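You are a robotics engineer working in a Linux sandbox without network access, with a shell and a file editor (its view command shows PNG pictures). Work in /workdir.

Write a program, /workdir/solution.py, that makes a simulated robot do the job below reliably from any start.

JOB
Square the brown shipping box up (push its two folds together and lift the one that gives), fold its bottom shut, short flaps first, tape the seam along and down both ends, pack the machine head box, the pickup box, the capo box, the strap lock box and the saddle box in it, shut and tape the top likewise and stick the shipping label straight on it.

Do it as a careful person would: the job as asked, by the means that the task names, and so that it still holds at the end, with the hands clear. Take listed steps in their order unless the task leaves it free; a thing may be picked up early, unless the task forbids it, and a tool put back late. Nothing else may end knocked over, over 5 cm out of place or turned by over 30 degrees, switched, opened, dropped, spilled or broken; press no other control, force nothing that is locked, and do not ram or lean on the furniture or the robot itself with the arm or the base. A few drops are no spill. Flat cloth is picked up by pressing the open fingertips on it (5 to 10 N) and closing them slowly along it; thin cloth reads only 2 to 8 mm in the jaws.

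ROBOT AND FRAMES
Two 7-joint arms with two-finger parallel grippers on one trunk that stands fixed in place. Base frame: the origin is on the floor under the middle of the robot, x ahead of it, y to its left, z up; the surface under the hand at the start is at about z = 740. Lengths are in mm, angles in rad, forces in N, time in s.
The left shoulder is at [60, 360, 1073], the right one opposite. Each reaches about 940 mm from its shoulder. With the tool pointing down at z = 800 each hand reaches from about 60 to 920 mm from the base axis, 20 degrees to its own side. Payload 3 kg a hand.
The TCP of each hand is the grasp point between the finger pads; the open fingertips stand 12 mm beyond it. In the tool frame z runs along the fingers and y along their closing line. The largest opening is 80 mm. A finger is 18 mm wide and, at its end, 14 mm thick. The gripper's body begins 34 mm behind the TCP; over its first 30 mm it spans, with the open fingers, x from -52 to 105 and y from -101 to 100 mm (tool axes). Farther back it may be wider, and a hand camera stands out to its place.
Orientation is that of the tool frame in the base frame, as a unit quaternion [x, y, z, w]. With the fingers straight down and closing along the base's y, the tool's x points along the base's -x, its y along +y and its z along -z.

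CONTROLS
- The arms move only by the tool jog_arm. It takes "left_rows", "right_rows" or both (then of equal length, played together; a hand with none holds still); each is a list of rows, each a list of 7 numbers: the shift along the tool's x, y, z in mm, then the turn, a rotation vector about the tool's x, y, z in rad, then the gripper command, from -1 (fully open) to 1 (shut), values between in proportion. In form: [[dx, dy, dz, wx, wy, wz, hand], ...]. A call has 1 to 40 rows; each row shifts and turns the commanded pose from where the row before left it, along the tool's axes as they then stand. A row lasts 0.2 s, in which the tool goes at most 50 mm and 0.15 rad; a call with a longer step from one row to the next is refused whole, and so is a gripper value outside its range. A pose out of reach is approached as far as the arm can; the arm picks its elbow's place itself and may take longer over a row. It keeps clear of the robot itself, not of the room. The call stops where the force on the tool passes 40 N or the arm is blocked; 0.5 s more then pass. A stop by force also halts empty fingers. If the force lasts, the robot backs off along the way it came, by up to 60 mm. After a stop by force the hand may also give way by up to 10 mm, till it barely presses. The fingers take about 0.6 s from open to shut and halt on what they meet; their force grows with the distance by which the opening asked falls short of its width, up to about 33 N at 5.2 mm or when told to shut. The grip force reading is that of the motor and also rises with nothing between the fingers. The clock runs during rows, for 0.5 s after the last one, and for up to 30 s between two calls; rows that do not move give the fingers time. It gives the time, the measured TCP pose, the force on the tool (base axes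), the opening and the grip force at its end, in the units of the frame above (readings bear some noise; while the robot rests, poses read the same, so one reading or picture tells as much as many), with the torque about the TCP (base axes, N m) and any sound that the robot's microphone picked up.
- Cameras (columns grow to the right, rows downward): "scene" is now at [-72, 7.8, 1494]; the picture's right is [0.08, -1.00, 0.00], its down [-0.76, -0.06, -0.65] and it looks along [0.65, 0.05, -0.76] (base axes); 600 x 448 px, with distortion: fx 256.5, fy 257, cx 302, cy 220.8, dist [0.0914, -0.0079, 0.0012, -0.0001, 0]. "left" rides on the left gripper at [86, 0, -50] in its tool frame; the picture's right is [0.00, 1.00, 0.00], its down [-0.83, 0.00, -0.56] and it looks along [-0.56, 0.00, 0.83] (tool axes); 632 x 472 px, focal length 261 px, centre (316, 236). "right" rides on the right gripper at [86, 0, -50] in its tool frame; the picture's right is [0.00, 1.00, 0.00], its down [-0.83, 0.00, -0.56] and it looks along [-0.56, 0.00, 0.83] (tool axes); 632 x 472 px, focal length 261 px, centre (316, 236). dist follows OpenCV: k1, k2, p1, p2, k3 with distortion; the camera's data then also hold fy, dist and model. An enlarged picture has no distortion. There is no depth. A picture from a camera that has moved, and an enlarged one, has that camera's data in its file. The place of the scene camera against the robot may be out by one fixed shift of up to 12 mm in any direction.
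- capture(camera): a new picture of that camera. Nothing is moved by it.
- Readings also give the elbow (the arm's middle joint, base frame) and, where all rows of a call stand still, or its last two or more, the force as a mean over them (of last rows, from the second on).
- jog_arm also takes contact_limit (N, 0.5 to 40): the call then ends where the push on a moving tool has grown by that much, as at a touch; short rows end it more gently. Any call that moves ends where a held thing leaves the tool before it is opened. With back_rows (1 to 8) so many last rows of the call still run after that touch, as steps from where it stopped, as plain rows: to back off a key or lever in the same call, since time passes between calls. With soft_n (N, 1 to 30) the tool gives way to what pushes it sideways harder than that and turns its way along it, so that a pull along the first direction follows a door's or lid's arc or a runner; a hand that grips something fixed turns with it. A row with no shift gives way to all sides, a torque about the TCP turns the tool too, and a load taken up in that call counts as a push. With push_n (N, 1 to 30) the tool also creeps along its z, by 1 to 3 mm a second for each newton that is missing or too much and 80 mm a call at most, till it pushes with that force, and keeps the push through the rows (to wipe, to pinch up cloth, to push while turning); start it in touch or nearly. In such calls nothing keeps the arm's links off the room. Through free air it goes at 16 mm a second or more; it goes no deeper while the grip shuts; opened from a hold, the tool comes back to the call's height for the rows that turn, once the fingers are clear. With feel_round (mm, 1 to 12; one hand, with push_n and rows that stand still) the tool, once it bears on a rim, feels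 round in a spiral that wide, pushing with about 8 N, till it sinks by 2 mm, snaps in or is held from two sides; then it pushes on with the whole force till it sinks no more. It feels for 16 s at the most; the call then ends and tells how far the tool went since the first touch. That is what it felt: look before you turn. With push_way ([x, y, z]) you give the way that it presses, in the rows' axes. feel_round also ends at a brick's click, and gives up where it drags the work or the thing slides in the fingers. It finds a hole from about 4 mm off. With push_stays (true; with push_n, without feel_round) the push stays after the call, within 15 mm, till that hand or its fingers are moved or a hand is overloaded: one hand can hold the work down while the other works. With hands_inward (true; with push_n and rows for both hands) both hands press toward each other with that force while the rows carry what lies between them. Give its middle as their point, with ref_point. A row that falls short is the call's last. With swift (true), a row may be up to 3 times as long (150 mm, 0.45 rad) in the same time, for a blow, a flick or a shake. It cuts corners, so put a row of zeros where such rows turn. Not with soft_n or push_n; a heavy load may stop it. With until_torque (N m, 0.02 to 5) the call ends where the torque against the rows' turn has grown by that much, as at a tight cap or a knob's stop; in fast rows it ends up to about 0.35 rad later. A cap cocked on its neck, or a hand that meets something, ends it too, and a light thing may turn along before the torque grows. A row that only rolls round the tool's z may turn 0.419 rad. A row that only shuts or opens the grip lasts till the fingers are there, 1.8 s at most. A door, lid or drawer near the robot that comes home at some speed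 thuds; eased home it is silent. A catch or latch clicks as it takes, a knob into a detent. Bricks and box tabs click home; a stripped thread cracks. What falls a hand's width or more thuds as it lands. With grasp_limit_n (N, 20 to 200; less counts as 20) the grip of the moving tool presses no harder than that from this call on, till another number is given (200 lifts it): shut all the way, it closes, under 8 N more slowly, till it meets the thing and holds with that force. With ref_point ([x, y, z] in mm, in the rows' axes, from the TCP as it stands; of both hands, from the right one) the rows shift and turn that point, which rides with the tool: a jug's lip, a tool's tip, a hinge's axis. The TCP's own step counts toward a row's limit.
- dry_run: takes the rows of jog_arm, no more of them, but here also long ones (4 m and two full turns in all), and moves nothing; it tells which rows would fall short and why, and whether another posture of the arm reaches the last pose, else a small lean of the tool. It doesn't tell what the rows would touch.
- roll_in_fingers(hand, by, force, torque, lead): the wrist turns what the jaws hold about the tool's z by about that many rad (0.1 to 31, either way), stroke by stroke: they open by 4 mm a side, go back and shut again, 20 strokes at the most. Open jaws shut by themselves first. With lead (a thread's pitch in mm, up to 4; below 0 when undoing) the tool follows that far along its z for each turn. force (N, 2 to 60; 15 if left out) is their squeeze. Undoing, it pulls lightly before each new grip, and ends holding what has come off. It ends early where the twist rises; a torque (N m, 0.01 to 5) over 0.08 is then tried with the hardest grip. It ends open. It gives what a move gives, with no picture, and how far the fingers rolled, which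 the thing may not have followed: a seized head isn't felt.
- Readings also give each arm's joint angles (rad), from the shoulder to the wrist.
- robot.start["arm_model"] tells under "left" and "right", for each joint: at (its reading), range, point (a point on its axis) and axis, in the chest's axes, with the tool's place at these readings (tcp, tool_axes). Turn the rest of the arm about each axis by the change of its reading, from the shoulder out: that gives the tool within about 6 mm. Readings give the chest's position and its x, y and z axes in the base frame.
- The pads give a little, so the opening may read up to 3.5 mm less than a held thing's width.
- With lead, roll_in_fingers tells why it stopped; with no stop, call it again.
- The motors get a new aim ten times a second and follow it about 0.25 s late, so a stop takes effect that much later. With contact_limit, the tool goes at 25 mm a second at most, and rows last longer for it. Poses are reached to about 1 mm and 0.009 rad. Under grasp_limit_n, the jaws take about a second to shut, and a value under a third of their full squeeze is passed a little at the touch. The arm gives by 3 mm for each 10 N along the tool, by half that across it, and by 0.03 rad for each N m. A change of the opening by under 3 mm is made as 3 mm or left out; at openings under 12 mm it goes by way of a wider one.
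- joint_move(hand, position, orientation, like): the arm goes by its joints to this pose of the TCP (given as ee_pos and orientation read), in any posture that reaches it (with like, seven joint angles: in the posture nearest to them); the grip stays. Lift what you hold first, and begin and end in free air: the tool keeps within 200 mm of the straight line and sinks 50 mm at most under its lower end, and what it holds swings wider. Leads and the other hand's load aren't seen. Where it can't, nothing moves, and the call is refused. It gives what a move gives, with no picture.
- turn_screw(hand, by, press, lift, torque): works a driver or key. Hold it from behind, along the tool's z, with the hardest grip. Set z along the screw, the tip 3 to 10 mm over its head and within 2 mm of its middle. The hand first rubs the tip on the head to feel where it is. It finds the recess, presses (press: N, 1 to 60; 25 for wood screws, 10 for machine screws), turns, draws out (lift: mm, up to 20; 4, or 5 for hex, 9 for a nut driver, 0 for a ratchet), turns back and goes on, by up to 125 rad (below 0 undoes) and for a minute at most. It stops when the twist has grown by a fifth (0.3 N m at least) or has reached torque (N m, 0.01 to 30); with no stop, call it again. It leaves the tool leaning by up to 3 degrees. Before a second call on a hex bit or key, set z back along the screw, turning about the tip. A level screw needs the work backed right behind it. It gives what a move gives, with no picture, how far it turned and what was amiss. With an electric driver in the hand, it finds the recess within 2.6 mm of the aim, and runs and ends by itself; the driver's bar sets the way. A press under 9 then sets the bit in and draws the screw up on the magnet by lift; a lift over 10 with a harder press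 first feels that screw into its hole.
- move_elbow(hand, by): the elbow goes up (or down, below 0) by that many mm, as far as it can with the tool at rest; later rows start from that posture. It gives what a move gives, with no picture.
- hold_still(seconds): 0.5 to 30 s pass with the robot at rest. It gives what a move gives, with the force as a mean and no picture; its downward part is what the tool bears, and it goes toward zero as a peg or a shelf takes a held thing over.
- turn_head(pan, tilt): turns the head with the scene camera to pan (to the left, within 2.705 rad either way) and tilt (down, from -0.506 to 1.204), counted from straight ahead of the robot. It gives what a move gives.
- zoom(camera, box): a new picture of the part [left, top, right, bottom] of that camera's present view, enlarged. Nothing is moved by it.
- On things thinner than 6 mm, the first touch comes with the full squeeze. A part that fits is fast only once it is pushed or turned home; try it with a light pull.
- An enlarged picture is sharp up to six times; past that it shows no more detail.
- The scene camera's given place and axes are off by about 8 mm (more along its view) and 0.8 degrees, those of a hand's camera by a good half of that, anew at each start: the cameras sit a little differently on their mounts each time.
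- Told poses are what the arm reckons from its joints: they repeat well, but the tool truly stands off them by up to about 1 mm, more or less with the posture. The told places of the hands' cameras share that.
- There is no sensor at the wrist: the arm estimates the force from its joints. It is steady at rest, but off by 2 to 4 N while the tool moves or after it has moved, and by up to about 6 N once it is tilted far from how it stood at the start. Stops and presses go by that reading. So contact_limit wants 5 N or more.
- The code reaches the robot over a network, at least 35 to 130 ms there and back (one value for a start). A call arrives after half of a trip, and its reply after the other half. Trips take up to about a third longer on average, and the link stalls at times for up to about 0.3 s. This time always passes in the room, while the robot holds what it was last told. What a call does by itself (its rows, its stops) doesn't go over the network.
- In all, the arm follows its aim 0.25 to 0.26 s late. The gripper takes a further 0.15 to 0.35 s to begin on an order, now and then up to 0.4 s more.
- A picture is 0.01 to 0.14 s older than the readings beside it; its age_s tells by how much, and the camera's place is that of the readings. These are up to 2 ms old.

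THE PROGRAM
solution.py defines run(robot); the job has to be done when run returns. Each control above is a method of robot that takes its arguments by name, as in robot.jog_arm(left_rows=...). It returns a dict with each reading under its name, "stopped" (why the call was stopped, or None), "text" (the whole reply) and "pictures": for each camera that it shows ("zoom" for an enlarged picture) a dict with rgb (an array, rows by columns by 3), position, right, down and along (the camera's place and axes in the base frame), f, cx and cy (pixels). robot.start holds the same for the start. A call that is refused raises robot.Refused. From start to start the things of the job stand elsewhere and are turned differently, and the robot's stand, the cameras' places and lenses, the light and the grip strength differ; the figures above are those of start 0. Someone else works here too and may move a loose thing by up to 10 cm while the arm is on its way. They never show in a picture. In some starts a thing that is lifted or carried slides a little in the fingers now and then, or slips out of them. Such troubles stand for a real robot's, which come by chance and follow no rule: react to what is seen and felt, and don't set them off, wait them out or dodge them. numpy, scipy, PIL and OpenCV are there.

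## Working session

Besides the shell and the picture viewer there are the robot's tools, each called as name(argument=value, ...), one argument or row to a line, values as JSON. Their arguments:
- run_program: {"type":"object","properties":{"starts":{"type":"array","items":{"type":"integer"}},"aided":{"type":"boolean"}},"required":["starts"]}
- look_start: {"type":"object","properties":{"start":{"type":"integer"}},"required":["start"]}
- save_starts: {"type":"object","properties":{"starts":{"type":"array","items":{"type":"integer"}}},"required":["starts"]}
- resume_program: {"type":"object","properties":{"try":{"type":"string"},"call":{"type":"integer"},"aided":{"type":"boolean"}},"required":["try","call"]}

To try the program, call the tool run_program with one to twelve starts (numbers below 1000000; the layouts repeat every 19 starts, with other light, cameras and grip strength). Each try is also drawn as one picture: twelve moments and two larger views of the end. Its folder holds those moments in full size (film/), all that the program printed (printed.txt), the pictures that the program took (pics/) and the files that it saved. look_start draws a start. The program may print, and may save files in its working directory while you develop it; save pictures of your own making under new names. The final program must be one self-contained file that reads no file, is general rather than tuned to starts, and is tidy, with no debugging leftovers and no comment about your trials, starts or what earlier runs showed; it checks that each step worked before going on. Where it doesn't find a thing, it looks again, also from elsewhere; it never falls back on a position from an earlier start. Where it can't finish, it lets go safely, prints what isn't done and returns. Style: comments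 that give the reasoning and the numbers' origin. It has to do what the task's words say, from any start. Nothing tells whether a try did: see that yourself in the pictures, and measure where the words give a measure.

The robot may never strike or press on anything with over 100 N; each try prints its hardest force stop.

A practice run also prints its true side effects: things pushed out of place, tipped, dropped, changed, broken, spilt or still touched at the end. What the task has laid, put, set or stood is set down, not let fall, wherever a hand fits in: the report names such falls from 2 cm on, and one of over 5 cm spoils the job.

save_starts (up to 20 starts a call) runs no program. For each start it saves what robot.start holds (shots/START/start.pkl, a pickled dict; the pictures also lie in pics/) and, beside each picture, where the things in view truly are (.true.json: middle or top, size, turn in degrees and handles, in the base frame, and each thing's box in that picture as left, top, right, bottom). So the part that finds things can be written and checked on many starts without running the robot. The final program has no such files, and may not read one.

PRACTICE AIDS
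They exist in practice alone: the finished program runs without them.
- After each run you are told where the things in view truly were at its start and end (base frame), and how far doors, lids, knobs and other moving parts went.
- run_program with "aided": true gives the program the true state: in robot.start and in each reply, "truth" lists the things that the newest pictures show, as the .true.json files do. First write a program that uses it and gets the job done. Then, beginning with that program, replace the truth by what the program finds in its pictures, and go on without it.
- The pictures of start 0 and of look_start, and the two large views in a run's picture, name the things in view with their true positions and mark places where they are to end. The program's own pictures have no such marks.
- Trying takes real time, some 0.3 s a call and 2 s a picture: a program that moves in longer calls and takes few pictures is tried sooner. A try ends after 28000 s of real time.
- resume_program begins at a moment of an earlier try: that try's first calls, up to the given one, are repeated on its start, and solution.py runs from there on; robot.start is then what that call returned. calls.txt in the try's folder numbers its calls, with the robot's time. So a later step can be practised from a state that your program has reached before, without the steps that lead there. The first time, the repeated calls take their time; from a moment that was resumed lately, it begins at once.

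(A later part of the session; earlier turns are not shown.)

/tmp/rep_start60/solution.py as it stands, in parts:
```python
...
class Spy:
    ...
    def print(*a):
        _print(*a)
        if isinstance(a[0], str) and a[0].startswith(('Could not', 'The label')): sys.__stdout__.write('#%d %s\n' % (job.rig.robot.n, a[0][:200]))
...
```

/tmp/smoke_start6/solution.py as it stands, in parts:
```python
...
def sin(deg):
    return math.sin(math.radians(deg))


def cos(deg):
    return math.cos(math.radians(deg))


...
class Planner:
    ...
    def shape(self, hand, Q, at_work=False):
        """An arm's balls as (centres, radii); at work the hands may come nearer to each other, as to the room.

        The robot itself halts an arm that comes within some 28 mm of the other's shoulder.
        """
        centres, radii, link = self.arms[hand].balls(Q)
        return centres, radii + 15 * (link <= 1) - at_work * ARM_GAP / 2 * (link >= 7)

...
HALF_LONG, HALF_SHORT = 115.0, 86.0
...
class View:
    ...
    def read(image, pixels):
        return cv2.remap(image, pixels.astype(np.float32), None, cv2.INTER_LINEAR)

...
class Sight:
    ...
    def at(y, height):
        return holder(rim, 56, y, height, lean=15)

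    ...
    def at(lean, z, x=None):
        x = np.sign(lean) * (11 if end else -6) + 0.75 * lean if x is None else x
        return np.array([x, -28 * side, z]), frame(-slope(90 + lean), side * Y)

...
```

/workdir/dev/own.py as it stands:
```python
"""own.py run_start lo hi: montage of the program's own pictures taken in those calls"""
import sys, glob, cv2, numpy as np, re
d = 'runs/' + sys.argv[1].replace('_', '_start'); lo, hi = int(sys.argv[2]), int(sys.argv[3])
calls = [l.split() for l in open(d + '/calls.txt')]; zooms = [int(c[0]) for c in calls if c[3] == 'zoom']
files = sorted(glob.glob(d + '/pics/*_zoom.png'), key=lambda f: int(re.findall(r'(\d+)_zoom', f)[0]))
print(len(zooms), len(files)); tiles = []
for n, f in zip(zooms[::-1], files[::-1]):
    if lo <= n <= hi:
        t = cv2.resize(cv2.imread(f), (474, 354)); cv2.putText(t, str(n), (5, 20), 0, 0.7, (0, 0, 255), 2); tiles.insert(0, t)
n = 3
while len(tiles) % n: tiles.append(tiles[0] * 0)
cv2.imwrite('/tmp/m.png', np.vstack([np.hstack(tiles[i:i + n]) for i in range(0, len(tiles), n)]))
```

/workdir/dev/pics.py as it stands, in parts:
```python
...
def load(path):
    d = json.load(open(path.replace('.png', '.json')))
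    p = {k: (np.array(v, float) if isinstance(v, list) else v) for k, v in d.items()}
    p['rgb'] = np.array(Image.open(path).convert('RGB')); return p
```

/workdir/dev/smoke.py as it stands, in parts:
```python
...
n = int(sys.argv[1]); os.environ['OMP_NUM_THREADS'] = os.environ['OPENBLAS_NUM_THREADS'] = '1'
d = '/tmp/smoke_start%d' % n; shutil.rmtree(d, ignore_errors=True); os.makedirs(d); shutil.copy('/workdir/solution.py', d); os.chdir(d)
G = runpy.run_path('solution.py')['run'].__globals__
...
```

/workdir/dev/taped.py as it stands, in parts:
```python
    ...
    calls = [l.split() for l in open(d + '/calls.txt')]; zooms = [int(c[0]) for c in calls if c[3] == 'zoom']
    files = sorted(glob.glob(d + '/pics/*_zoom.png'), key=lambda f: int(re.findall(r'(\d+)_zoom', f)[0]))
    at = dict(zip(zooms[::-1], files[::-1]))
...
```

View /tmp/m1.png

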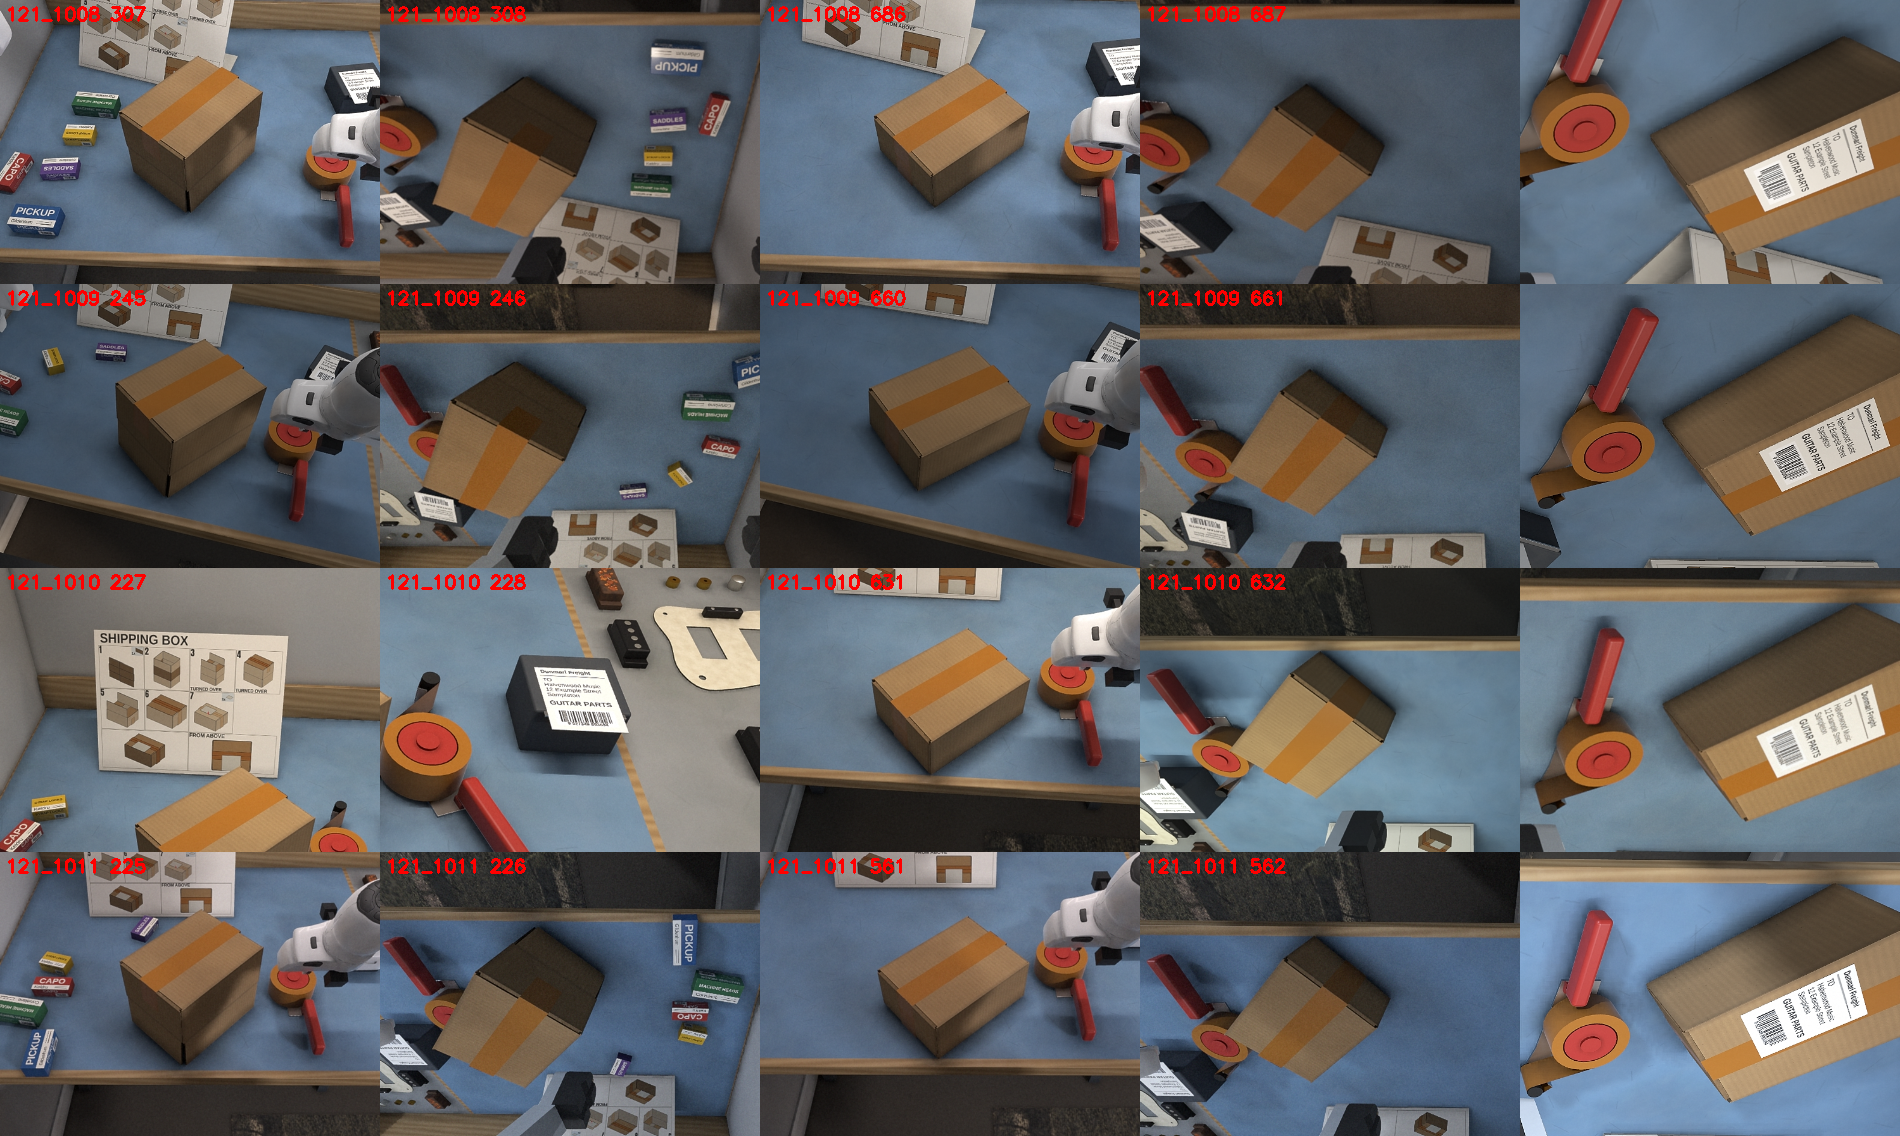

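View /tmp/m.png

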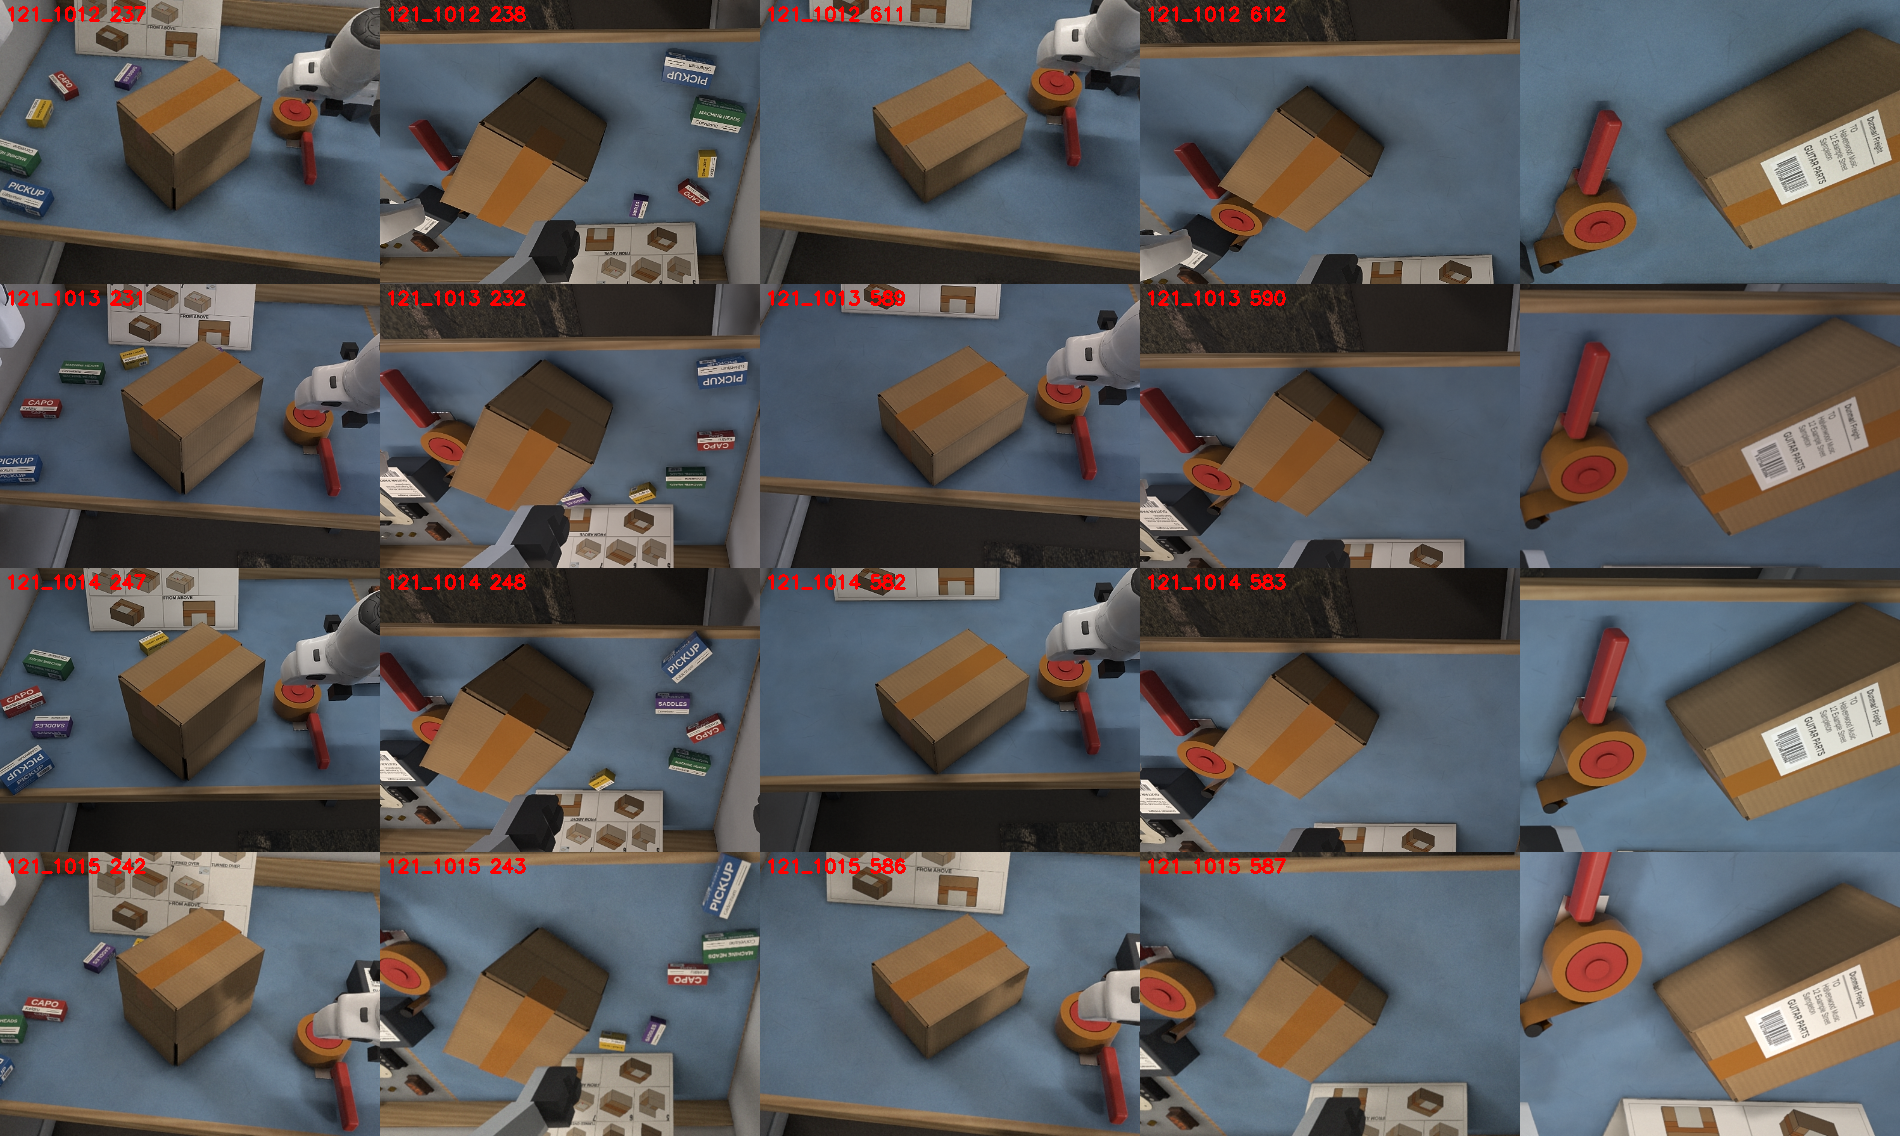

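```bash
cd /workdir && awk '$1>=186 && $1<=268 {printf "%s:%s:%s ", $1,$2,substr($4,1,5)}' runs/121_start1008/calls.txt; echo; python3 dev/own.py 121_1008 200 265; sed -n '/    def do(/,/    def steps/p' src/g_job.py; sed -n '/    def ready(/,/    def [a-z_]*(/p' src/c_rig.py
```

```text
186:291.6:joint 187:293.4:joint 188:295.2:joint 189:296.0:joint 190:297.6:jog_a 191:297.7:zoom 192:297.8:zoom 193:298.0:zoom 194:299.4:jog_a 195:301.5:jog_a 196:303.3:jog_a 197:306.1:jog_a 198:308.9:joint 199:310.2:joint 200:311.5:joint 201:313.6:joint 202:315.3:joint 203:317.1:joint 204:318.8:joint 205:319.7:move_ 206:319.9:zoom 207:320.0:zoom 208:326.0:hold_ 209:327.9:joint 210:329.6:joint 211:331.7:joint 212:335.1:joint 213:337.8:joint 214:340.1:joint 215:340.9:joint 216:343.9:joint 217:345.5:joint 218:348.3:joint 219:350.4:joint 220:352.2:joint 221:353.3:joint 222:354.6:joint 223:355.9:joint 224:358.1:joint 225:360.9:joint 226:365.2:joint 227:368.1:joint 228:370.2:jog_a 229:373.4:jog_a 230:375.1:jog_a 231:376.9:jog_a 232:378.7:joint 233:380.4:joint 234:382.3:joint 235:382.3:zoom 236:382.9:zoom 237:383.1:zoom 238:383.4:zoom 239:383.8:zoom 240:384.0:zoom 241:384.2:zoom 242:384.4:zoom 243:395.8:joint 244:397.5:joint 245:399.2:joint 246:400.0:joint 247:400.1:zoom 248:400.2:zoom 249:400.4:zoom 250:402.0:jog_a 251:404.2:jog_a 252:405.9:jog_a 253:408.7:jog_a 254:411.9:joint 255:414.0:joint 256:416.9:joint 257:418.2:joint 258:419.9:joint 259:421.7:joint 260:422.6:move_ 261:422.8:zoom 262:422.9:zoom 263:425.5:zoom 264:425.6:zoom 265:425.8:zoom 266:427.1:move_ 267:428.1:move_ 268:431.6:jog_a 
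272 272
    def do(self, what, step, *arguments):
        """Tries a step up to six times; tells whether it is done."""
        troubles = (Failed, self.rig.robot.Refused)
        for tried in range(6):
            try:
                if tried:
                    self.let_go()
                self.review(failed=tried > 0)
                step(*arguments)
                return True
            except troubles as trouble:
                print(f"Could not {what}: {trouble}.")
        with suppress(*troubles):
            self.let_go()
        return False
    def ready(self, plans, jaws, touch=(), stay=()):
        """Brings the hands to the start of the best plan, in postures that serve for all of it; returns its key."""
        amiss = []
        for attempt in range(7):
            if not amiss:
                for arm in self.planner.arms.values():
                    arm.shunned = np.zeros((0, 7))
            _, key, postures = self.select(plans, jaws, touch, stay)
            if attempt == 6 or postures is None and not amiss:
                raise Failed("no posture of the arms serves for the move")
            if postures is None:   # then the shunned ones get another chance, from where the arms now are
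                amiss = []
                continue
            first, now = plans[key][0], self.joints()
            hands = [hand for hand in HANDS if hand in first and hand not in stay]
            if (self.planner.mutual(postures["left"][None], now["right"][None])
                    < self.planner.mutual(now["left"][None], postures["right"][None])):
                hands.reverse()   # the arm whose goal is not in the other's way goes first
            goals = {**self.parking(hand for hand in HANDS if hand not in (*stay, *chain(plans[key]))),
                     **{hand: (postures[hand], first[hand][0]) for hand in hands}}
            amiss = self.swing_each(goals)
            if not amiss:
                for hand in set(self.unfit(plans[key])) - set(stay):
                    self.set_elbow(hand, plans[key])
                amiss = [hand for hand in self.unfit(plans[key]) if hand not in stay]
            if not amiss:
                break
            for hand in amiss:
                self.planner.arms[hand].shunned = np.vstack([self.planner.arms[hand].shunned, postures[hand]])
        change = {hand: width for hand, width in jaws.items()
                  if hand in hands and abs(width - self.jaws[hand]) > 1}
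        if change:
            self.grip(change)
        return key
```

View /tmp/m.png

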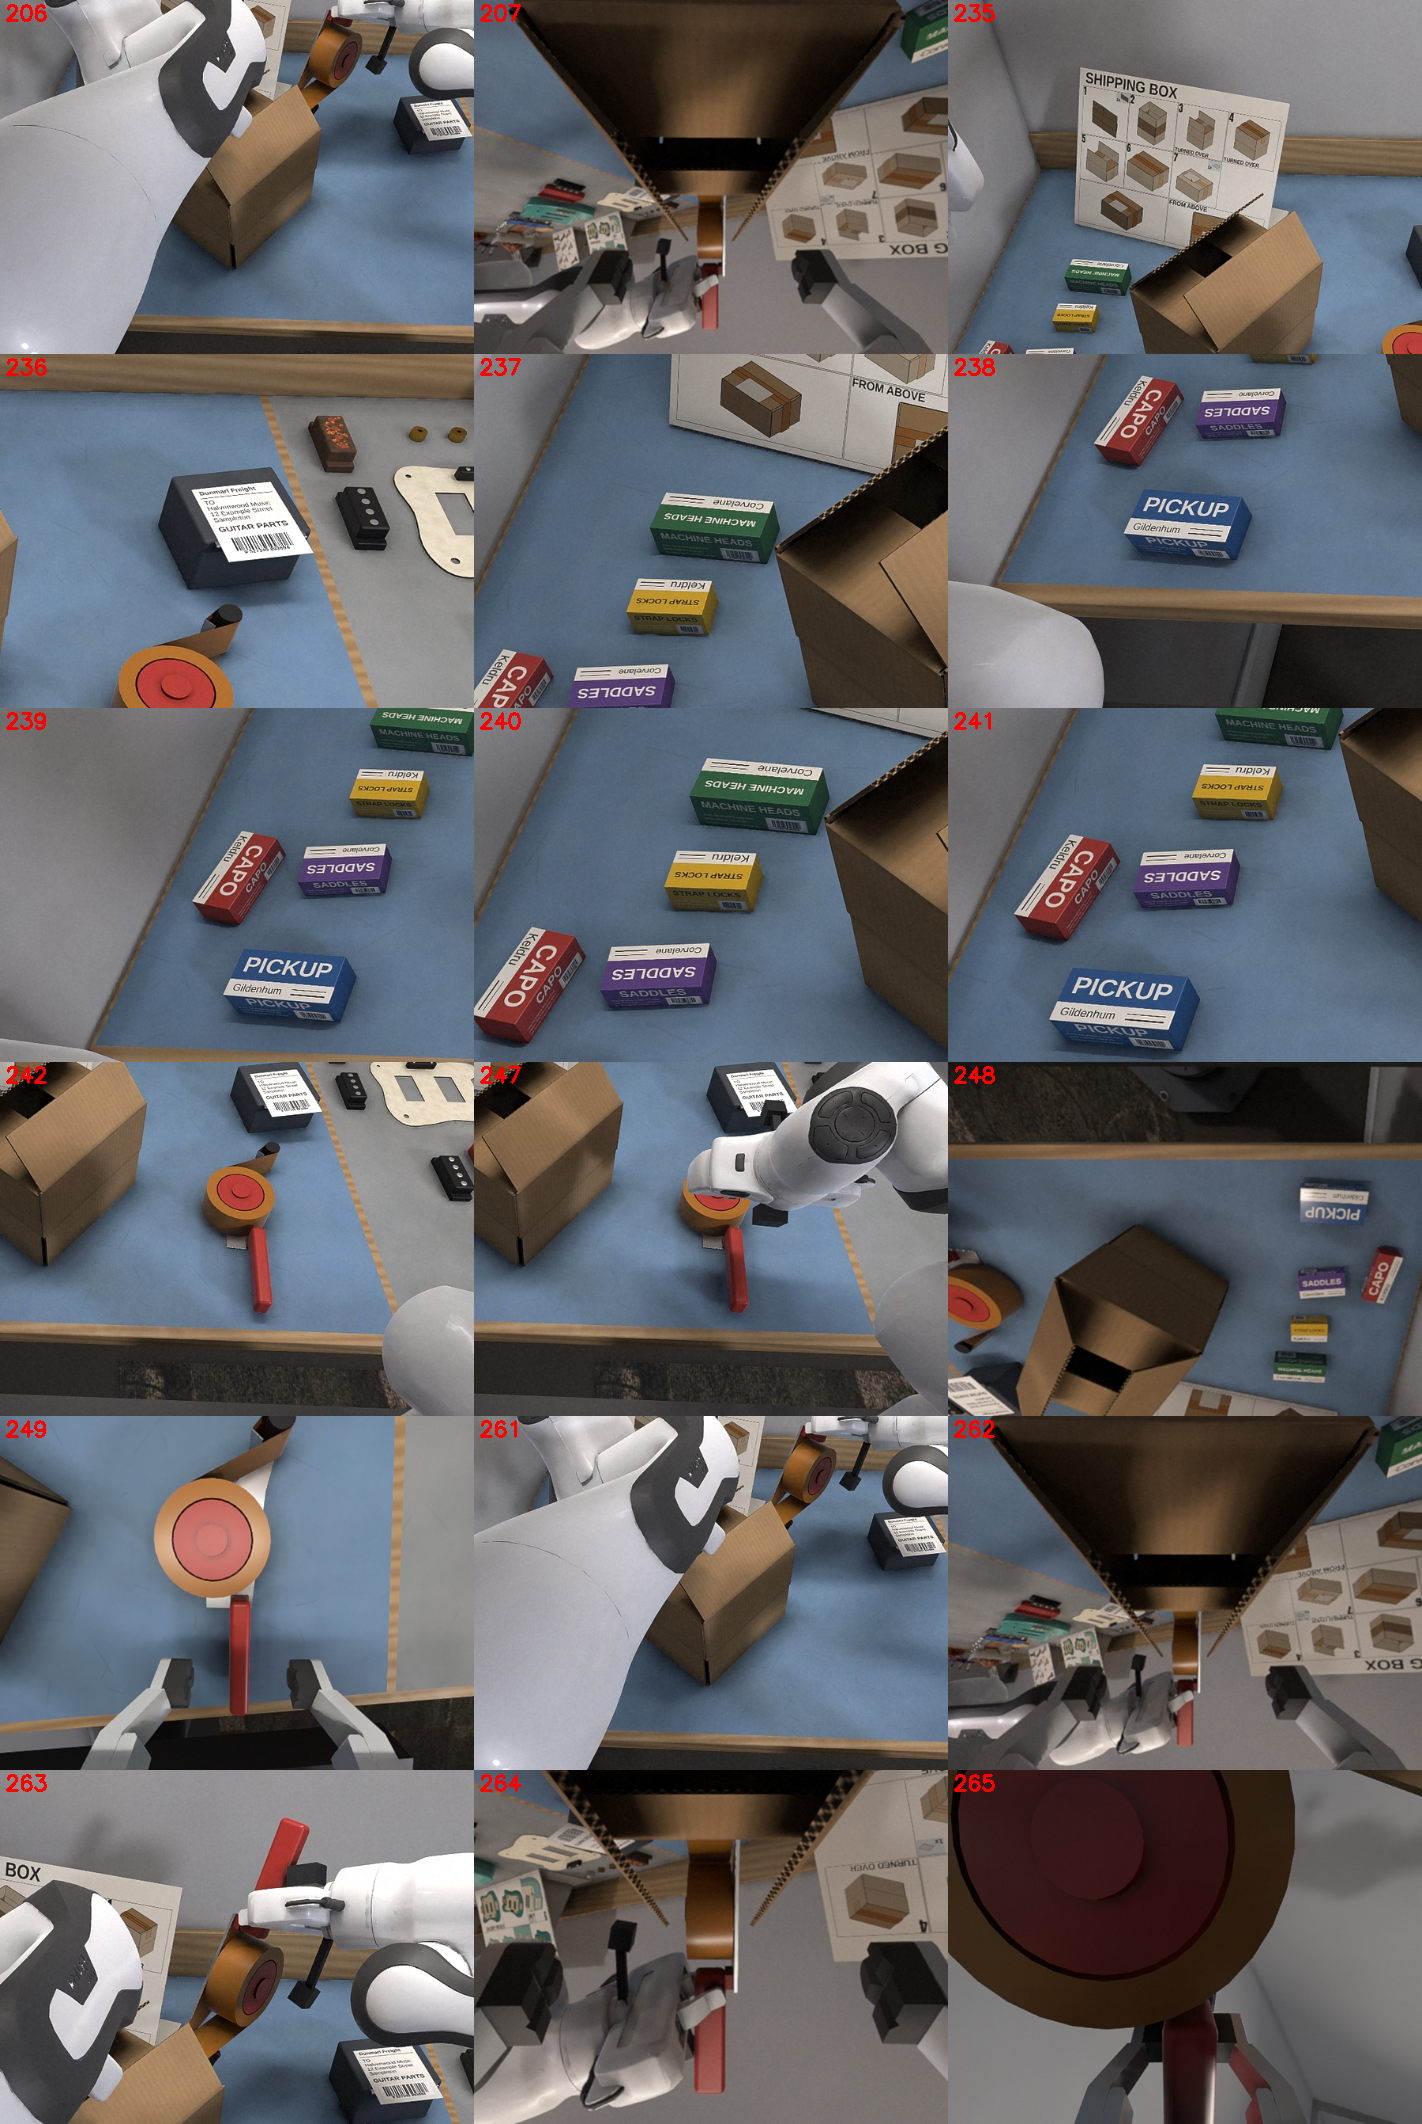

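```bash
cd /workdir && sed -n 92,210p src/g_job.py; sed -n '/    def select(/,/    def ready(/p' src/c_rig.py; sed -n '/    def set_elbow(/,/    def [a-z_]*(self/p' src/c_rig.py
```

```text
        self.held = None

    def approach(self, name, plan, keys, jaws):
        """Brings the hands before a thing for the best of the plans plan(*key), and looks at it from there.

        If the thing has been moved meanwhile, this starts over. Returns the key and the phases.
        """
        hidden = False   # from before it, though it has been seen in its place from elsewhere
        for _ in range(4):
            before = self.where(name)
            key = self.rig.ready({key: within(before, plan(*key)) for key in keys}, jaws, [name])
            gone = not self.sight.look(name) and not hidden
            if gone:
                self.sight.seek(name)
            stayed = np.all(np.less(apart(before, self.where(name)), (15, 6)))
            phases, hidden = within(self.where(name), plan(*key)), gone and stayed
            if stayed and not gone and not self.rig.unfit(phases):
                return key, phases
        raise Failed(f"the {name} does not stay in its place")

    # ---- room to work in

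    def reserve(self, name, plans, jaws):
        """What the arms would have to spare in the best of some plans on a thing."""
        plans = {k: within(self.where(name), plan) for k, plan in enumerate(plans)}
        return self.rig.select(plans, jaws, [name], ample=AMPLE)[0]

    def reserve_at(self, pose, rim, to_beat=-1):
        """The least that the arms would have to spare in shutting the carton there, and in turning it over."""
        def reserves():
            self.expect(CARTON, solids=standing_carton(rim, upper=AJAR))
            yield self.reserve(TAPE_GUN, [fetching_gun(GUN_GRIP)], {"right": 50})
            if rim == BOTTOM_RIM:
                yield self.reserve(CARTON, [flipping(goal - heading(pose[1][:, 0])) for goal in FLIP_HEADINGS],
                                   {"left": 80, "right": 80})
            self.expect(CARTON, solids=standing_carton(rim))
            yield self.reserve(CARTON, [folding(rim, side) for side in (-1, 1)], {"left": 50, "right": 0})
            self.expect(CARTON, solids=standing_carton(rim, upper=SHUT))
            del self.things[TAPE_GUN]
            self.carry("right", GUN_GRIP, GUN_BALLS)
            yield self.reserve(CARTON, [taping_held(rim, SAGGED_GRIP, hold) for hold in HOLDS],
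                               {"left": 80, "right": HANDLE_WIDTH})

        least = 9
        with self.room.supposing({CARTON: (pose, standing_carton(rim))}):
            for reserve in reserves():
                least = min(least, reserve)
                if least <= to_beat:
                    break
        self.carry("right")
        return least

    def work_place(self, rim):
        """A free place for the carton at which the arms can shut it, and what they have to spare there."""
        ranked = []
        for point in grid(BEST_PLACE, 120, 24):
            for turn in (0, -2.5, 2.5):
                pose = spot(point, best_heading(point, rim) + turn)
                space = self.room.space(pose, (END, SIDE), [CARTON])
                # The corners sweep 25 when it is turned, and a hand wants 80. One corner may jut over the bench's edge.
                if space > 25 and self.room.inside(point) > 120:
                    ranked.append((np.linalg.norm(point - BEST_PLACE) + 12 * abs(turn) + max(0, 80 - space) / 2, pose))
        best = (None, -1)
        for tried, (_, pose) in enumerate(sorted(ranked, key=lambda r: r[0])[:24]):
            reserve = self.reserve_at(pose, rim, best[1] + 0.05)
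            if reserve > best[1] + 0.06:
                best = (pose, reserve)
            if best[1] > AMPLE - 0.03 * tried:   # the longer the search, the less will do
                break
        return best

    def squaring_reserve(self):
        if self.shear > OPENED:
            return 9
        return self.reserve(CARTON, [squaring(offset) for offset in SQUARING_OFFSETS], SQUARING_JAWS)

    def gun_places(self):
        """Where the gun lies, then free places close by, those farthest from the work first.

        Within 38 mm and 18 degrees it still counts as being in its place.
        """
        home, middle, places = self.where(TAPE_GUN), spot((-141.5, 50.5, 0)), []
        outline = np.vstack([solid.pose[0] + solid.edges(20)[0] for solid in GUN])
        for way in range(0, 360, 45):
            for turn in (0, -18, 18):
                pose = compose(home, compose(middle, compose(spot(38 * rot(Z, way) @ X, turn), inverse(middle))))
                gap = self.room.gaps(place(pose, outline), 0, [BENCH, TAPE_GUN]).min()
                if gap > 8 and self.room.inside(place(pose, GUN[2].pose[0])) > 0:
                    places.append((np.linalg.norm(place(pose, GUN[0].pose[0]) - BEST_PLACE) - abs(turn), pose))
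        return [home] + [pose for _, pose in sorted(places, key=lambda p: -p[0])]

    def make_room(self):
        """Chooses where the carton is to be shut, and clears the gun and the small boxes out of the way.

        What lies behind that place can only be reached as long as the carton is flat.
        """
        options = []
        for pose in self.gun_places():
            with self.room.supposing({TAPE_GUN: (pose, GUN), **dict.fromkeys(GOODS)}):
                least = min(self.squaring_reserve(), self.reserve(TAPE_GUN, [fetching_gun(GUN_GRIP)], {"right": 50}))
                if least > 0 or least > -1 and not options:
                    work, reserves = zip(*(self.work_place(rim) for rim in (BOTTOM_RIM, TOP_RIM)))
                    options.append((min(least, *reserves), pose, work))
                    if max(option[0] for option in options) > 0.1 - 0.1 * len(options) or len(options) == 6:
                        break
        self.spare, self.gun_place, work = max(options, key=lambda option: option[0], default=(-1, None, None))
        if self.spare <= -1:
            raise Failed("there is no free place at which the arms can shut the carton")
        self.work = dict(zip((BOTTOM_RIM, TOP_RIM), work))
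        if self.gun_place is not self.where(TAPE_GUN):
            self.drag_gun(self.gun_place)
        self.clear_goods()

    def clear_goods(self):
        for name in GOODS:
            if name in self.things and self.in_the_way(name):
                self.pick(name, ["left"] if self.picking_reserve(name, ["left"]) > 0 else HANDS)
                self.set_down()

    def select(self, plans, jaws, touch=(), stay=(), ample=0.3):
        """Of the plans {key: phases}, the first that has room to spare, else the roomiest: (reserve, key, postures).

        jaws are the openings that the plans begin with. Hands in stay keep their posture; an arm that
        has no part in a plan is taken as parked.
        """
        best = (-9, None, None)
        for key, phases in plans.items():
            now = {hand: q if hand in stay or hand in chain(phases) else PARKED[hand]
                   for hand, q in self.joints().items()}
            for hand in HANDS:
                self.planner.arms[hand].opening = jaws.get(hand, self.opening(hand))
            start = {**{hand: poses[:1] for hand, poses in phases[0].items()},
                     **{hand: [self.aim[hand]] for hand in stay if hand in chain(phases)}}
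            spare, postures = self.planner.choose([start, dict(phases[0]), *phases[1:]], now, touch, stay)
            if spare > best[0]:
                best = (spare, key, postures)
            if spare > ample:
                break
        for hand in HANDS:
            self.planner.arms[hand].opening = self.opening(hand)
        return best

    def paths(self, phases):
        """Each hand's poses in a plan, from where it is; the left one's till it begins afresh."""
        afresh = next((k for k, phase in enumerate(phases) if k and isinstance(phase, Afresh)), None)
        paths = {hand: [pose for phase in part for pose in phase.get(hand, [])]
                 for hand, part in zip(HANDS, (phases[:afresh], phases))}
        return {hand: densify({hand: [self.aim[hand]] * 2 + poses}, 30, 0.12)[0][hand]
                for hand, poses in paths.items() if poses}

    def unfit(self, phases):
        """The arms that cannot play a plan from the postures they are in."""
        return [hand for hand, poses in self.paths(phases).items()
                if self.planner.arms[hand].follow(self.joints()[hand][None], poses)[1] < -0.8]

    def set_elbow(self, hand, phases):
        """Raises or lowers an elbow, with the tool at rest, if the arm then has more to spare in a plan.

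        The postures that serve may lie in a narrow window, so each counts as the worst within 0.1 rad of it.
        """
        arm, poses, swings = self.planner.arms[hand], self.paths(phases)[hand], np.linspace(-0.5, 0.5, 21)
        for _ in range(2):   # the elbow tends to stop some 4 mm short
            now = self.joints()[hand][None]
            tracks, reserve = arm.follow(now + np.outer(swings, arm.elbow_way(now, poses[0])), poses)
            room = self.planner.clearance(hand, tracks.reshape(-1, 7), self.room.things).reshape(len(tracks), -1)
            worth = np.minimum(minimum_filter1d(reserve, 5, mode="constant", cval=-9), room.min(axis=1) / ARM_GAP)
            best = np.argmax(worth - 0.2 * np.abs(swings))
            if worth[len(swings) // 2] > min(0.5, worth[best] - 0.2) or not self.level_elbow(hand, tracks[best, 0]):
                break

    def ready(self, plans, jaws, touch=(), stay=()):
    def set_elbow(self, hand, phases):
        """Raises or lowers an elbow, with the tool at rest, if the arm then has more to spare in a plan.

        The postures that serve may lie in a narrow window, so each counts as the worst within 0.1 rad of it.
        """
        arm, poses, swings = self.planner.arms[hand], self.paths(phases)[hand], np.linspace(-0.5, 0.5, 21)
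        for _ in range(2):   # the elbow tends to stop some 4 mm short
            now = self.joints()[hand][None]
            tracks, reserve = arm.follow(now + np.outer(swings, arm.elbow_way(now, poses[0])), poses)
            room = self.planner.clearance(hand, tracks.reshape(-1, 7), self.room.things).reshape(len(tracks), -1)
            worth = np.minimum(minimum_filter1d(reserve, 5, mode="constant", cval=-9), room.min(axis=1) / ARM_GAP)
            best = np.argmax(worth - 0.2 * np.abs(swings))
            if worth[len(swings) // 2] > min(0.5, worth[best] - 0.2) or not self.level_elbow(hand, tracks[best, 0]):
                break

    def ready(self, plans, jaws, touch=(), stay=()):
```

```bash
cd /workdir && sed -n '/^class Planner/,$p' src/b_arm.py; cat runs/121_start1011/pics/$(ls runs/121_start1011/pics | grep json | tail -1)
```

```text
class Planner:
    """Picks postures for tool paths, and finds free ways from one posture to another."""

    def __init__(self, start, room):
        chest = np.array(start["chest position"])
        self.arms = {hand: Arm(start["arm_model"][hand], chest) for hand in HANDS}
        self.room = room
        self.rng = np.random.default_rng(0)

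    def clearance(self, hand, Q, touch=None):
        """How far the postures Q keep from the room and from the arm's own base and upper arm.

        With touch (names of things) the hand is at work on them, along a path that the step
        itself lays out: the hand is not held off those things, nor the fingers off the bench.
        """
        centres, radii, link = self.arms[hand].balls(Q)

        def from_room(links, skip=()):
            mine = np.isin(link, links)
            return self.room.gaps(centres[:, mine], radii[mine], skip).min(axis=1)

        def from_own(links, others):
            mine, theirs = np.isin(link, links), np.isin(link, others)
            return ball_gap(centres[:, mine], radii[mine], centres[:, theirs], radii[theirs])

        gaps = [from_own([5, 6, 7, 8], [0, 1]), from_own([7, 8], [2, 3])]
        if touch is None:
            return np.minimum.reduce(gaps + [from_room(range(2, 9))])
        # At work the places of hand and wrist are known exactly, and the hand's balls are generous by a few mm.
        near = np.minimum.reduce([from_room([4, 5, 6]) - 5, from_room([7], touch), from_room([8], [*touch, "bench"])])
        return np.minimum.reduce(gaps + [from_room([2, 3]), from_room([4, 5, 6], touch), ARM_GAP + 2 * near])

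    def shape(self, hand, Q, at_work=False):
        """An arm's balls as (centres, radii); at work the hands may come nearer to each other, as to the room.

        The robot itself halts an arm that comes within some 28 mm of the other's shoulder.
        """
        centres, radii, link = self.arms[hand].balls(Q)
        return centres, radii + 15 * (link <= 1) - at_work * ARM_GAP / 2 * (link >= 7)

    def mutual(self, left, right):
        return ball_gap(*self.shape("left", left), *self.shape("right", right))

    def guard(self, hand, now, poses):
        """Refuses a move that would take the arm's links into the wall, the bench or the head.

        At a joint's limit the controller swings the elbow in a way that cannot be foreseen.
        """
        arm = self.arms[hand]
        track = np.vstack([now, arm.follow(now[None], poses)[0][0]])
        margins = np.minimum(track - arm.low, arm.high - track).min(axis=1)
        if margins.min() < min(0.02, margins[0] - 0.01):
            raise Failed(f"the {hand} arm would meet a joint's limit")
        centres, radii, link = arm.balls(track)
        links = (link >= 2) & (link < 7)
        gaps = self.room.gaps(centres[:, links], radii[links], self.room.things).min(axis=1)
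        if gaps.min() < min(0, gaps[0] - 2):
            raise Failed(f"the {hand} arm would touch the wall, the bench or the head")

    def tracks(self, hand, poses, now, touch):
        """The usable ways to play the poses as (worth, reserve, track), best first."""
        arm = self.arms[hand]
        Q = arm.postures(poses[0], now, self.rng)
        tracks, reserve = arm.follow(Q, poses) if len(Q) else (Q, np.zeros(0))
        tracks, reserve = tracks[reserve > -0.5], reserve[reserve > -0.5]
        if not len(tracks):
            return []
        room = self.clearance(hand, tracks.reshape(-1, 7), touch).reshape(len(tracks), -1).min(axis=1)
        reserve = np.minimum(np.minimum(reserve, room / ARM_GAP - 1), 1.5)
        way = 0.08 * np.abs(tracks[:, 0] - now).sum(axis=1)
        tracks, reserve, way = (values[np.argsort(way - reserve)[:40]] for values in (tracks, reserve, way))
        off_path, off_elbow = arm.steadiness(tracks, poses)
        reserve = np.minimum(reserve, off_path)
        worth = reserve - way - np.clip(reserve - off_elbow, 0, 1) / 2
        return [(worth[i], reserve[i], tracks[i]) for i in np.argsort(-worth) if reserve[i] > -0.5]

    def choose(self, phases, now, touch, stay=()):
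        """The postures in which to begin a plan: (reserve, {hand: posture}), or (-9, None)."""
        dense, legs = densify({hand: [p[0]] + p for hand, p in chain(phases).items()}, 30, 0.12)
        firsts = np.cumsum([1] + [len(next(iter(phase.values()))) for phase in phases])
        cuts = [firsts[k] for k, phase in enumerate(phases) if k and isinstance(phase, Afresh)]
        spans = [slice(a, b) for a, b in zip([0, *(np.searchsorted(legs, cuts, "right") - 1)],
                                             [*np.searchsorted(legs, cuts), len(legs)])]

        def options(hand, span):
            if hand not in dense:
                found = [(9, 9, np.tile(now[hand], (span.stop - span.start, 1)))]
            elif hand in stay:   # it has no choice
                found = [(9, 9, self.arms[hand].follow(now[hand][None], dense[hand][span])[0][0])]
            else:
                found = self.tracks(hand, dense[hand][span], now[hand], touch)
            return [(*option, self.shape(hand, option[2], True)) for option in found]

        rights = options("right", slice(0, len(legs)))
        lefts = [options("left", span) for span in spans if rights]
        best = (-99, -9, None)
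        for worth_r, spare_r, right, (centres, radii) in rights:
            partners = []
            for span, choices in zip(spans, lefts):
                partners.append((-99, -9, None))
                for worth_l, spare_l, left, shape in choices:
                    if min(worth_l, worth_r) > max(best[0], partners[-1][0]):
                        spare = min(spare_l, spare_r, ball_gap(*shape, centres[span], radii).min() / ARM_GAP - 1)
                        worth = spare + min(worth_l - spare_l, worth_r - spare_r)
                        if spare > -0.5 and worth > partners[-1][0]:
                            partners[-1] = (worth, spare, left[0])
            worth, spare = (min(partner[k] for partner in partners) for k in (0, 1))
            if worth > best[0]:
                best = (worth, spare, {"left": [partner[2] for partner in partners], "right": [right[0]]})
        if best[2] is None:
            return -9, None
        for hand in dense:
            self.arms[hand].served = np.vstack([self.arms[hand].served, *best[2][hand]])
        return best[1], {hand: postures[0] for hand, postures in best[2].items()}

    def way(self, hand, now, goal, direct=True):
        """Joint waypoints from the present posture to the goal, clear of everything, or None."""
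        arm, other = self.arms[hand], now["left" if hand == "right" else "right"]

        def pair(Q):
            return (Q, other[None]) if hand == "left" else (other[None], Q)

        def gaps(Q):
            return np.minimum(self.clearance(hand, Q), self.mutual(*pair(Q)))

        ends = np.array([now[hand], goal])
        end_gaps = gaps(ends) - 3
        if self.mutual(*pair(ends[1:])) < -ARM_GAP:   # the other arm is where this one is to go
            return None

        def free(a, b):
            # Near its ends the way may be as tight as they are; elsewhere it keeps a wide berth.
            Q = np.linspace(a, b, 2 + int(np.abs(b - a).sum() / 0.06))
            need = (end_gaps + 40 * np.abs(Q[:, None] - ends).max(axis=2)).min(axis=1)
            return bool(np.all(gaps(Q) >= np.minimum(need, 2 * ARM_GAP)))

        if direct and free(*ends):
            return [goal]
        trees = [([ends[0]], [-1]), ([ends[1]], [-1])]
        for k in range(2500):   # two trees of free postures grow until they see each other
            (nodes, parents), (far_nodes, far_parents) = trees[k % 2], trees[1 - k % 2]
            aim = ends[0] + (ends[1] - ends[0]) * self.rng.random() + self.rng.normal(0, 0.4 + k / 1500, 7)
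            aim = np.clip(aim, arm.low + JOINT_MARGIN, arm.high - JOINT_MARGIN)
            i = int(np.argmin(np.linalg.norm(np.array(nodes) - aim, axis=1)))
            new = nodes[i] + (aim - nodes[i]) * min(1, self.rng.choice([0.2, 0.8]) / np.linalg.norm(aim - nodes[i]))
            if not free(nodes[i], new):
                continue
            nodes.append(new)
            parents.append(i)
            j = int(np.argmin(np.linalg.norm(np.array(far_nodes) - new, axis=1)))
            if free(new, far_nodes[j]):
                halves = [self.branch(nodes, parents, len(nodes) - 1), self.branch(far_nodes, far_parents, j)]
                chain = halves[k % 2][::-1] + halves[1 - k % 2]
                short, i = [], 0
                while i < len(chain) - 1:
                    i = next(j for j in range(len(chain) - 1 - (i == 0), i, -1)
                             if j == i + 1 or free(chain[i], chain[j]))
                    short.append(chain[i])
                return short
        return None

    @staticmethod
    def branch(nodes, parents, i):
        chain = []
        while i >= 0:
            chain.append(nodes[i])
            i = parents[i]
        return chain

{"position": [177.0, -471.2, 1224.0], "right": [-0.002, 0.9998, -0.0199], "down": [0.8061, 0.0134, 0.5917], "along": [0.5919, -0.0149, -0.8059], "f": 684.0, "cx": -196.6, "cy": 230.8, "age_s": 0.124}
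```

```bash
cd /workdir && cat > dev/farend.py <<'EOF'
"""farend.py run_start:x:y:heading ...: both end walls of the shut carton, rectified from the plain run's own last pictures"""
import sys, glob, json, re, cv2, numpy as np
END, H = 113.0, 104.0
exec(re.search(r'^HALF_LONG.*?\n(?=\n)', open('/workdir/solution.py').read(), re.S | re.M).group(0)) if 0 else None
rows = []
for a in sys.argv[1:]:
    run, x, y, h = a.split(':'); d = 'runs/' + run.replace('_', '_start'); h = np.radians(float(h))
    calls = [l.split() for l in open(d + '/calls.txt')]; zooms = [int(c[0]) for c in calls if c[3] == 'zoom']
    files = sorted(glob.glob(d + '/pics/*_zoom.png'), key=lambda f: int(re.findall(r'(\d+)_zoom', f)[0])); at = dict(zip(zooms[::-1], files[::-1]))
    gaps = [(z0, z1) for z0, z1 in zip(zooms, zooms[1:]) if z1 - z0 > 26]; after = gaps[-2][1]
    ax = np.array([np.cos(h), np.sin(h), 0]); side = np.array([-np.sin(h), np.cos(h), 0]); c = np.array([float(x), float(y), 740.0])
    for end in (1, -1):
        found = []
        for n in [z for z in zooms if z >= after]:
            j = json.load(open(at[n].replace('.png', '.json'))); p = np.array(j['position']); R = np.array([j['right'], j['down'], j['along']])
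            mid = c + end * END * ax + [0, 0, 52]; v = p - mid; facing = end * (v @ ax) / np.linalg.norm(v)
            q = R @ (mid - p); px = q[:2] / q[2] * j['f'] + [j['cx'], j['cy']]; im = cv2.imread(at[n])
            if facing > 0.05 and q[2] > 0 and 0 < px[0] < im.shape[1] and 0 < px[1] < im.shape[0]: found.append((facing * j['f'] / q[2], n, facing))
        print(run, end, [(n, round(f, 2)) for _, n, f in sorted(found)[::-1][:5]])
EOF
grep -n "^END\|^HALF_LONG\|^SIDE\|^TOP_RIM\|^BOTTOM_RIM\|END, SIDE =" solution.py; python3 dev/farend.py 121_1011:510:22:131 121_1009:512:50:134 121_1015:511:29:132
```

```text
833:HALF_LONG, HALF_SHORT = 115.0, 86.0
834:BOTTOM_RIM = FLAP + WALL   # height of the long flaps' creases while it stands bottom up, on its top flaps
835:TOP_RIM = BOARD + WALL     # and once it stands on its shut bottom
1385:END, SIDE = HALF_LONG + BOARD, HALF_SHORT + BOARD    # the outer faces of the carton's walls
121_1011 1 [(591, np.float64(0.78)), (645, np.float64(0.6)), (607, np.float64(0.6)), (562, np.float64(0.6)), (644, np.float64(0.29))]
121_1011 -1 [(563, np.float64(0.43)), (646, np.float64(0.06))]
121_1009 1 [(693, np.float64(0.76)), (749, np.float64(0.58)), (711, np.float64(0.58)), (661, np.float64(0.58)), (748, np.float64(0.31))]
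121_1009 -1 [(662, np.float64(0.28))]
121_1015 1 [(620, np.float64(0.77)), (600, np.float64(0.6)), (672, np.float64(0.6)), (637, np.float64(0.6)), (587, np.float64(0.6))]
121_1015 -1 []
```

```bash
cd /workdir && cat > dev/third.py <<'EOF'
"""third.py run_start ...: the right hand's picture after each tape run, which may show the far end"""
import sys, glob, cv2, numpy as np, re
tiles = []
for a in sys.argv[1:]:
    d = 'runs/' + a.replace('_', '_start')
    calls = [l.split() for l in open(d + '/calls.txt')]; zooms = [int(c[0]) for c in calls if c[3] == 'zoom']
    files = sorted(glob.glob(d + '/pics/*_zoom.png'), key=lambda f: int(re.findall(r'(\d+)_zoom', f)[0])); at = dict(zip(zooms[::-1], files[::-1]))
    gaps = [(z0, z1) for z0, z1 in zip(zooms, zooms[1:]) if z1 - z0 > 26]
    for z0, z1 in gaps[-3:-1]:
        n = [z for z in zooms if z >= z1][2]; t = cv2.resize(cv2.imread(at[n]), (400, 300)); t = np.uint8(255 * (t / 255) ** 0.7)
        cv2.putText(t, '%s %d' % (a, n), (5, 20), 0, 0.6, (0, 0, 255), 2); tiles.append(t)
while len(tiles) % 4: tiles.append(t * 0)
cv2.imwrite('/tmp/m.png', np.vstack([np.hstack(tiles[i:i + 4]) for i in range(0, len(tiles), 4)]))
EOF
python3 dev/third.py 121_10{08,09,10,11,12,13,14,15}
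```

```text
(no output)
```

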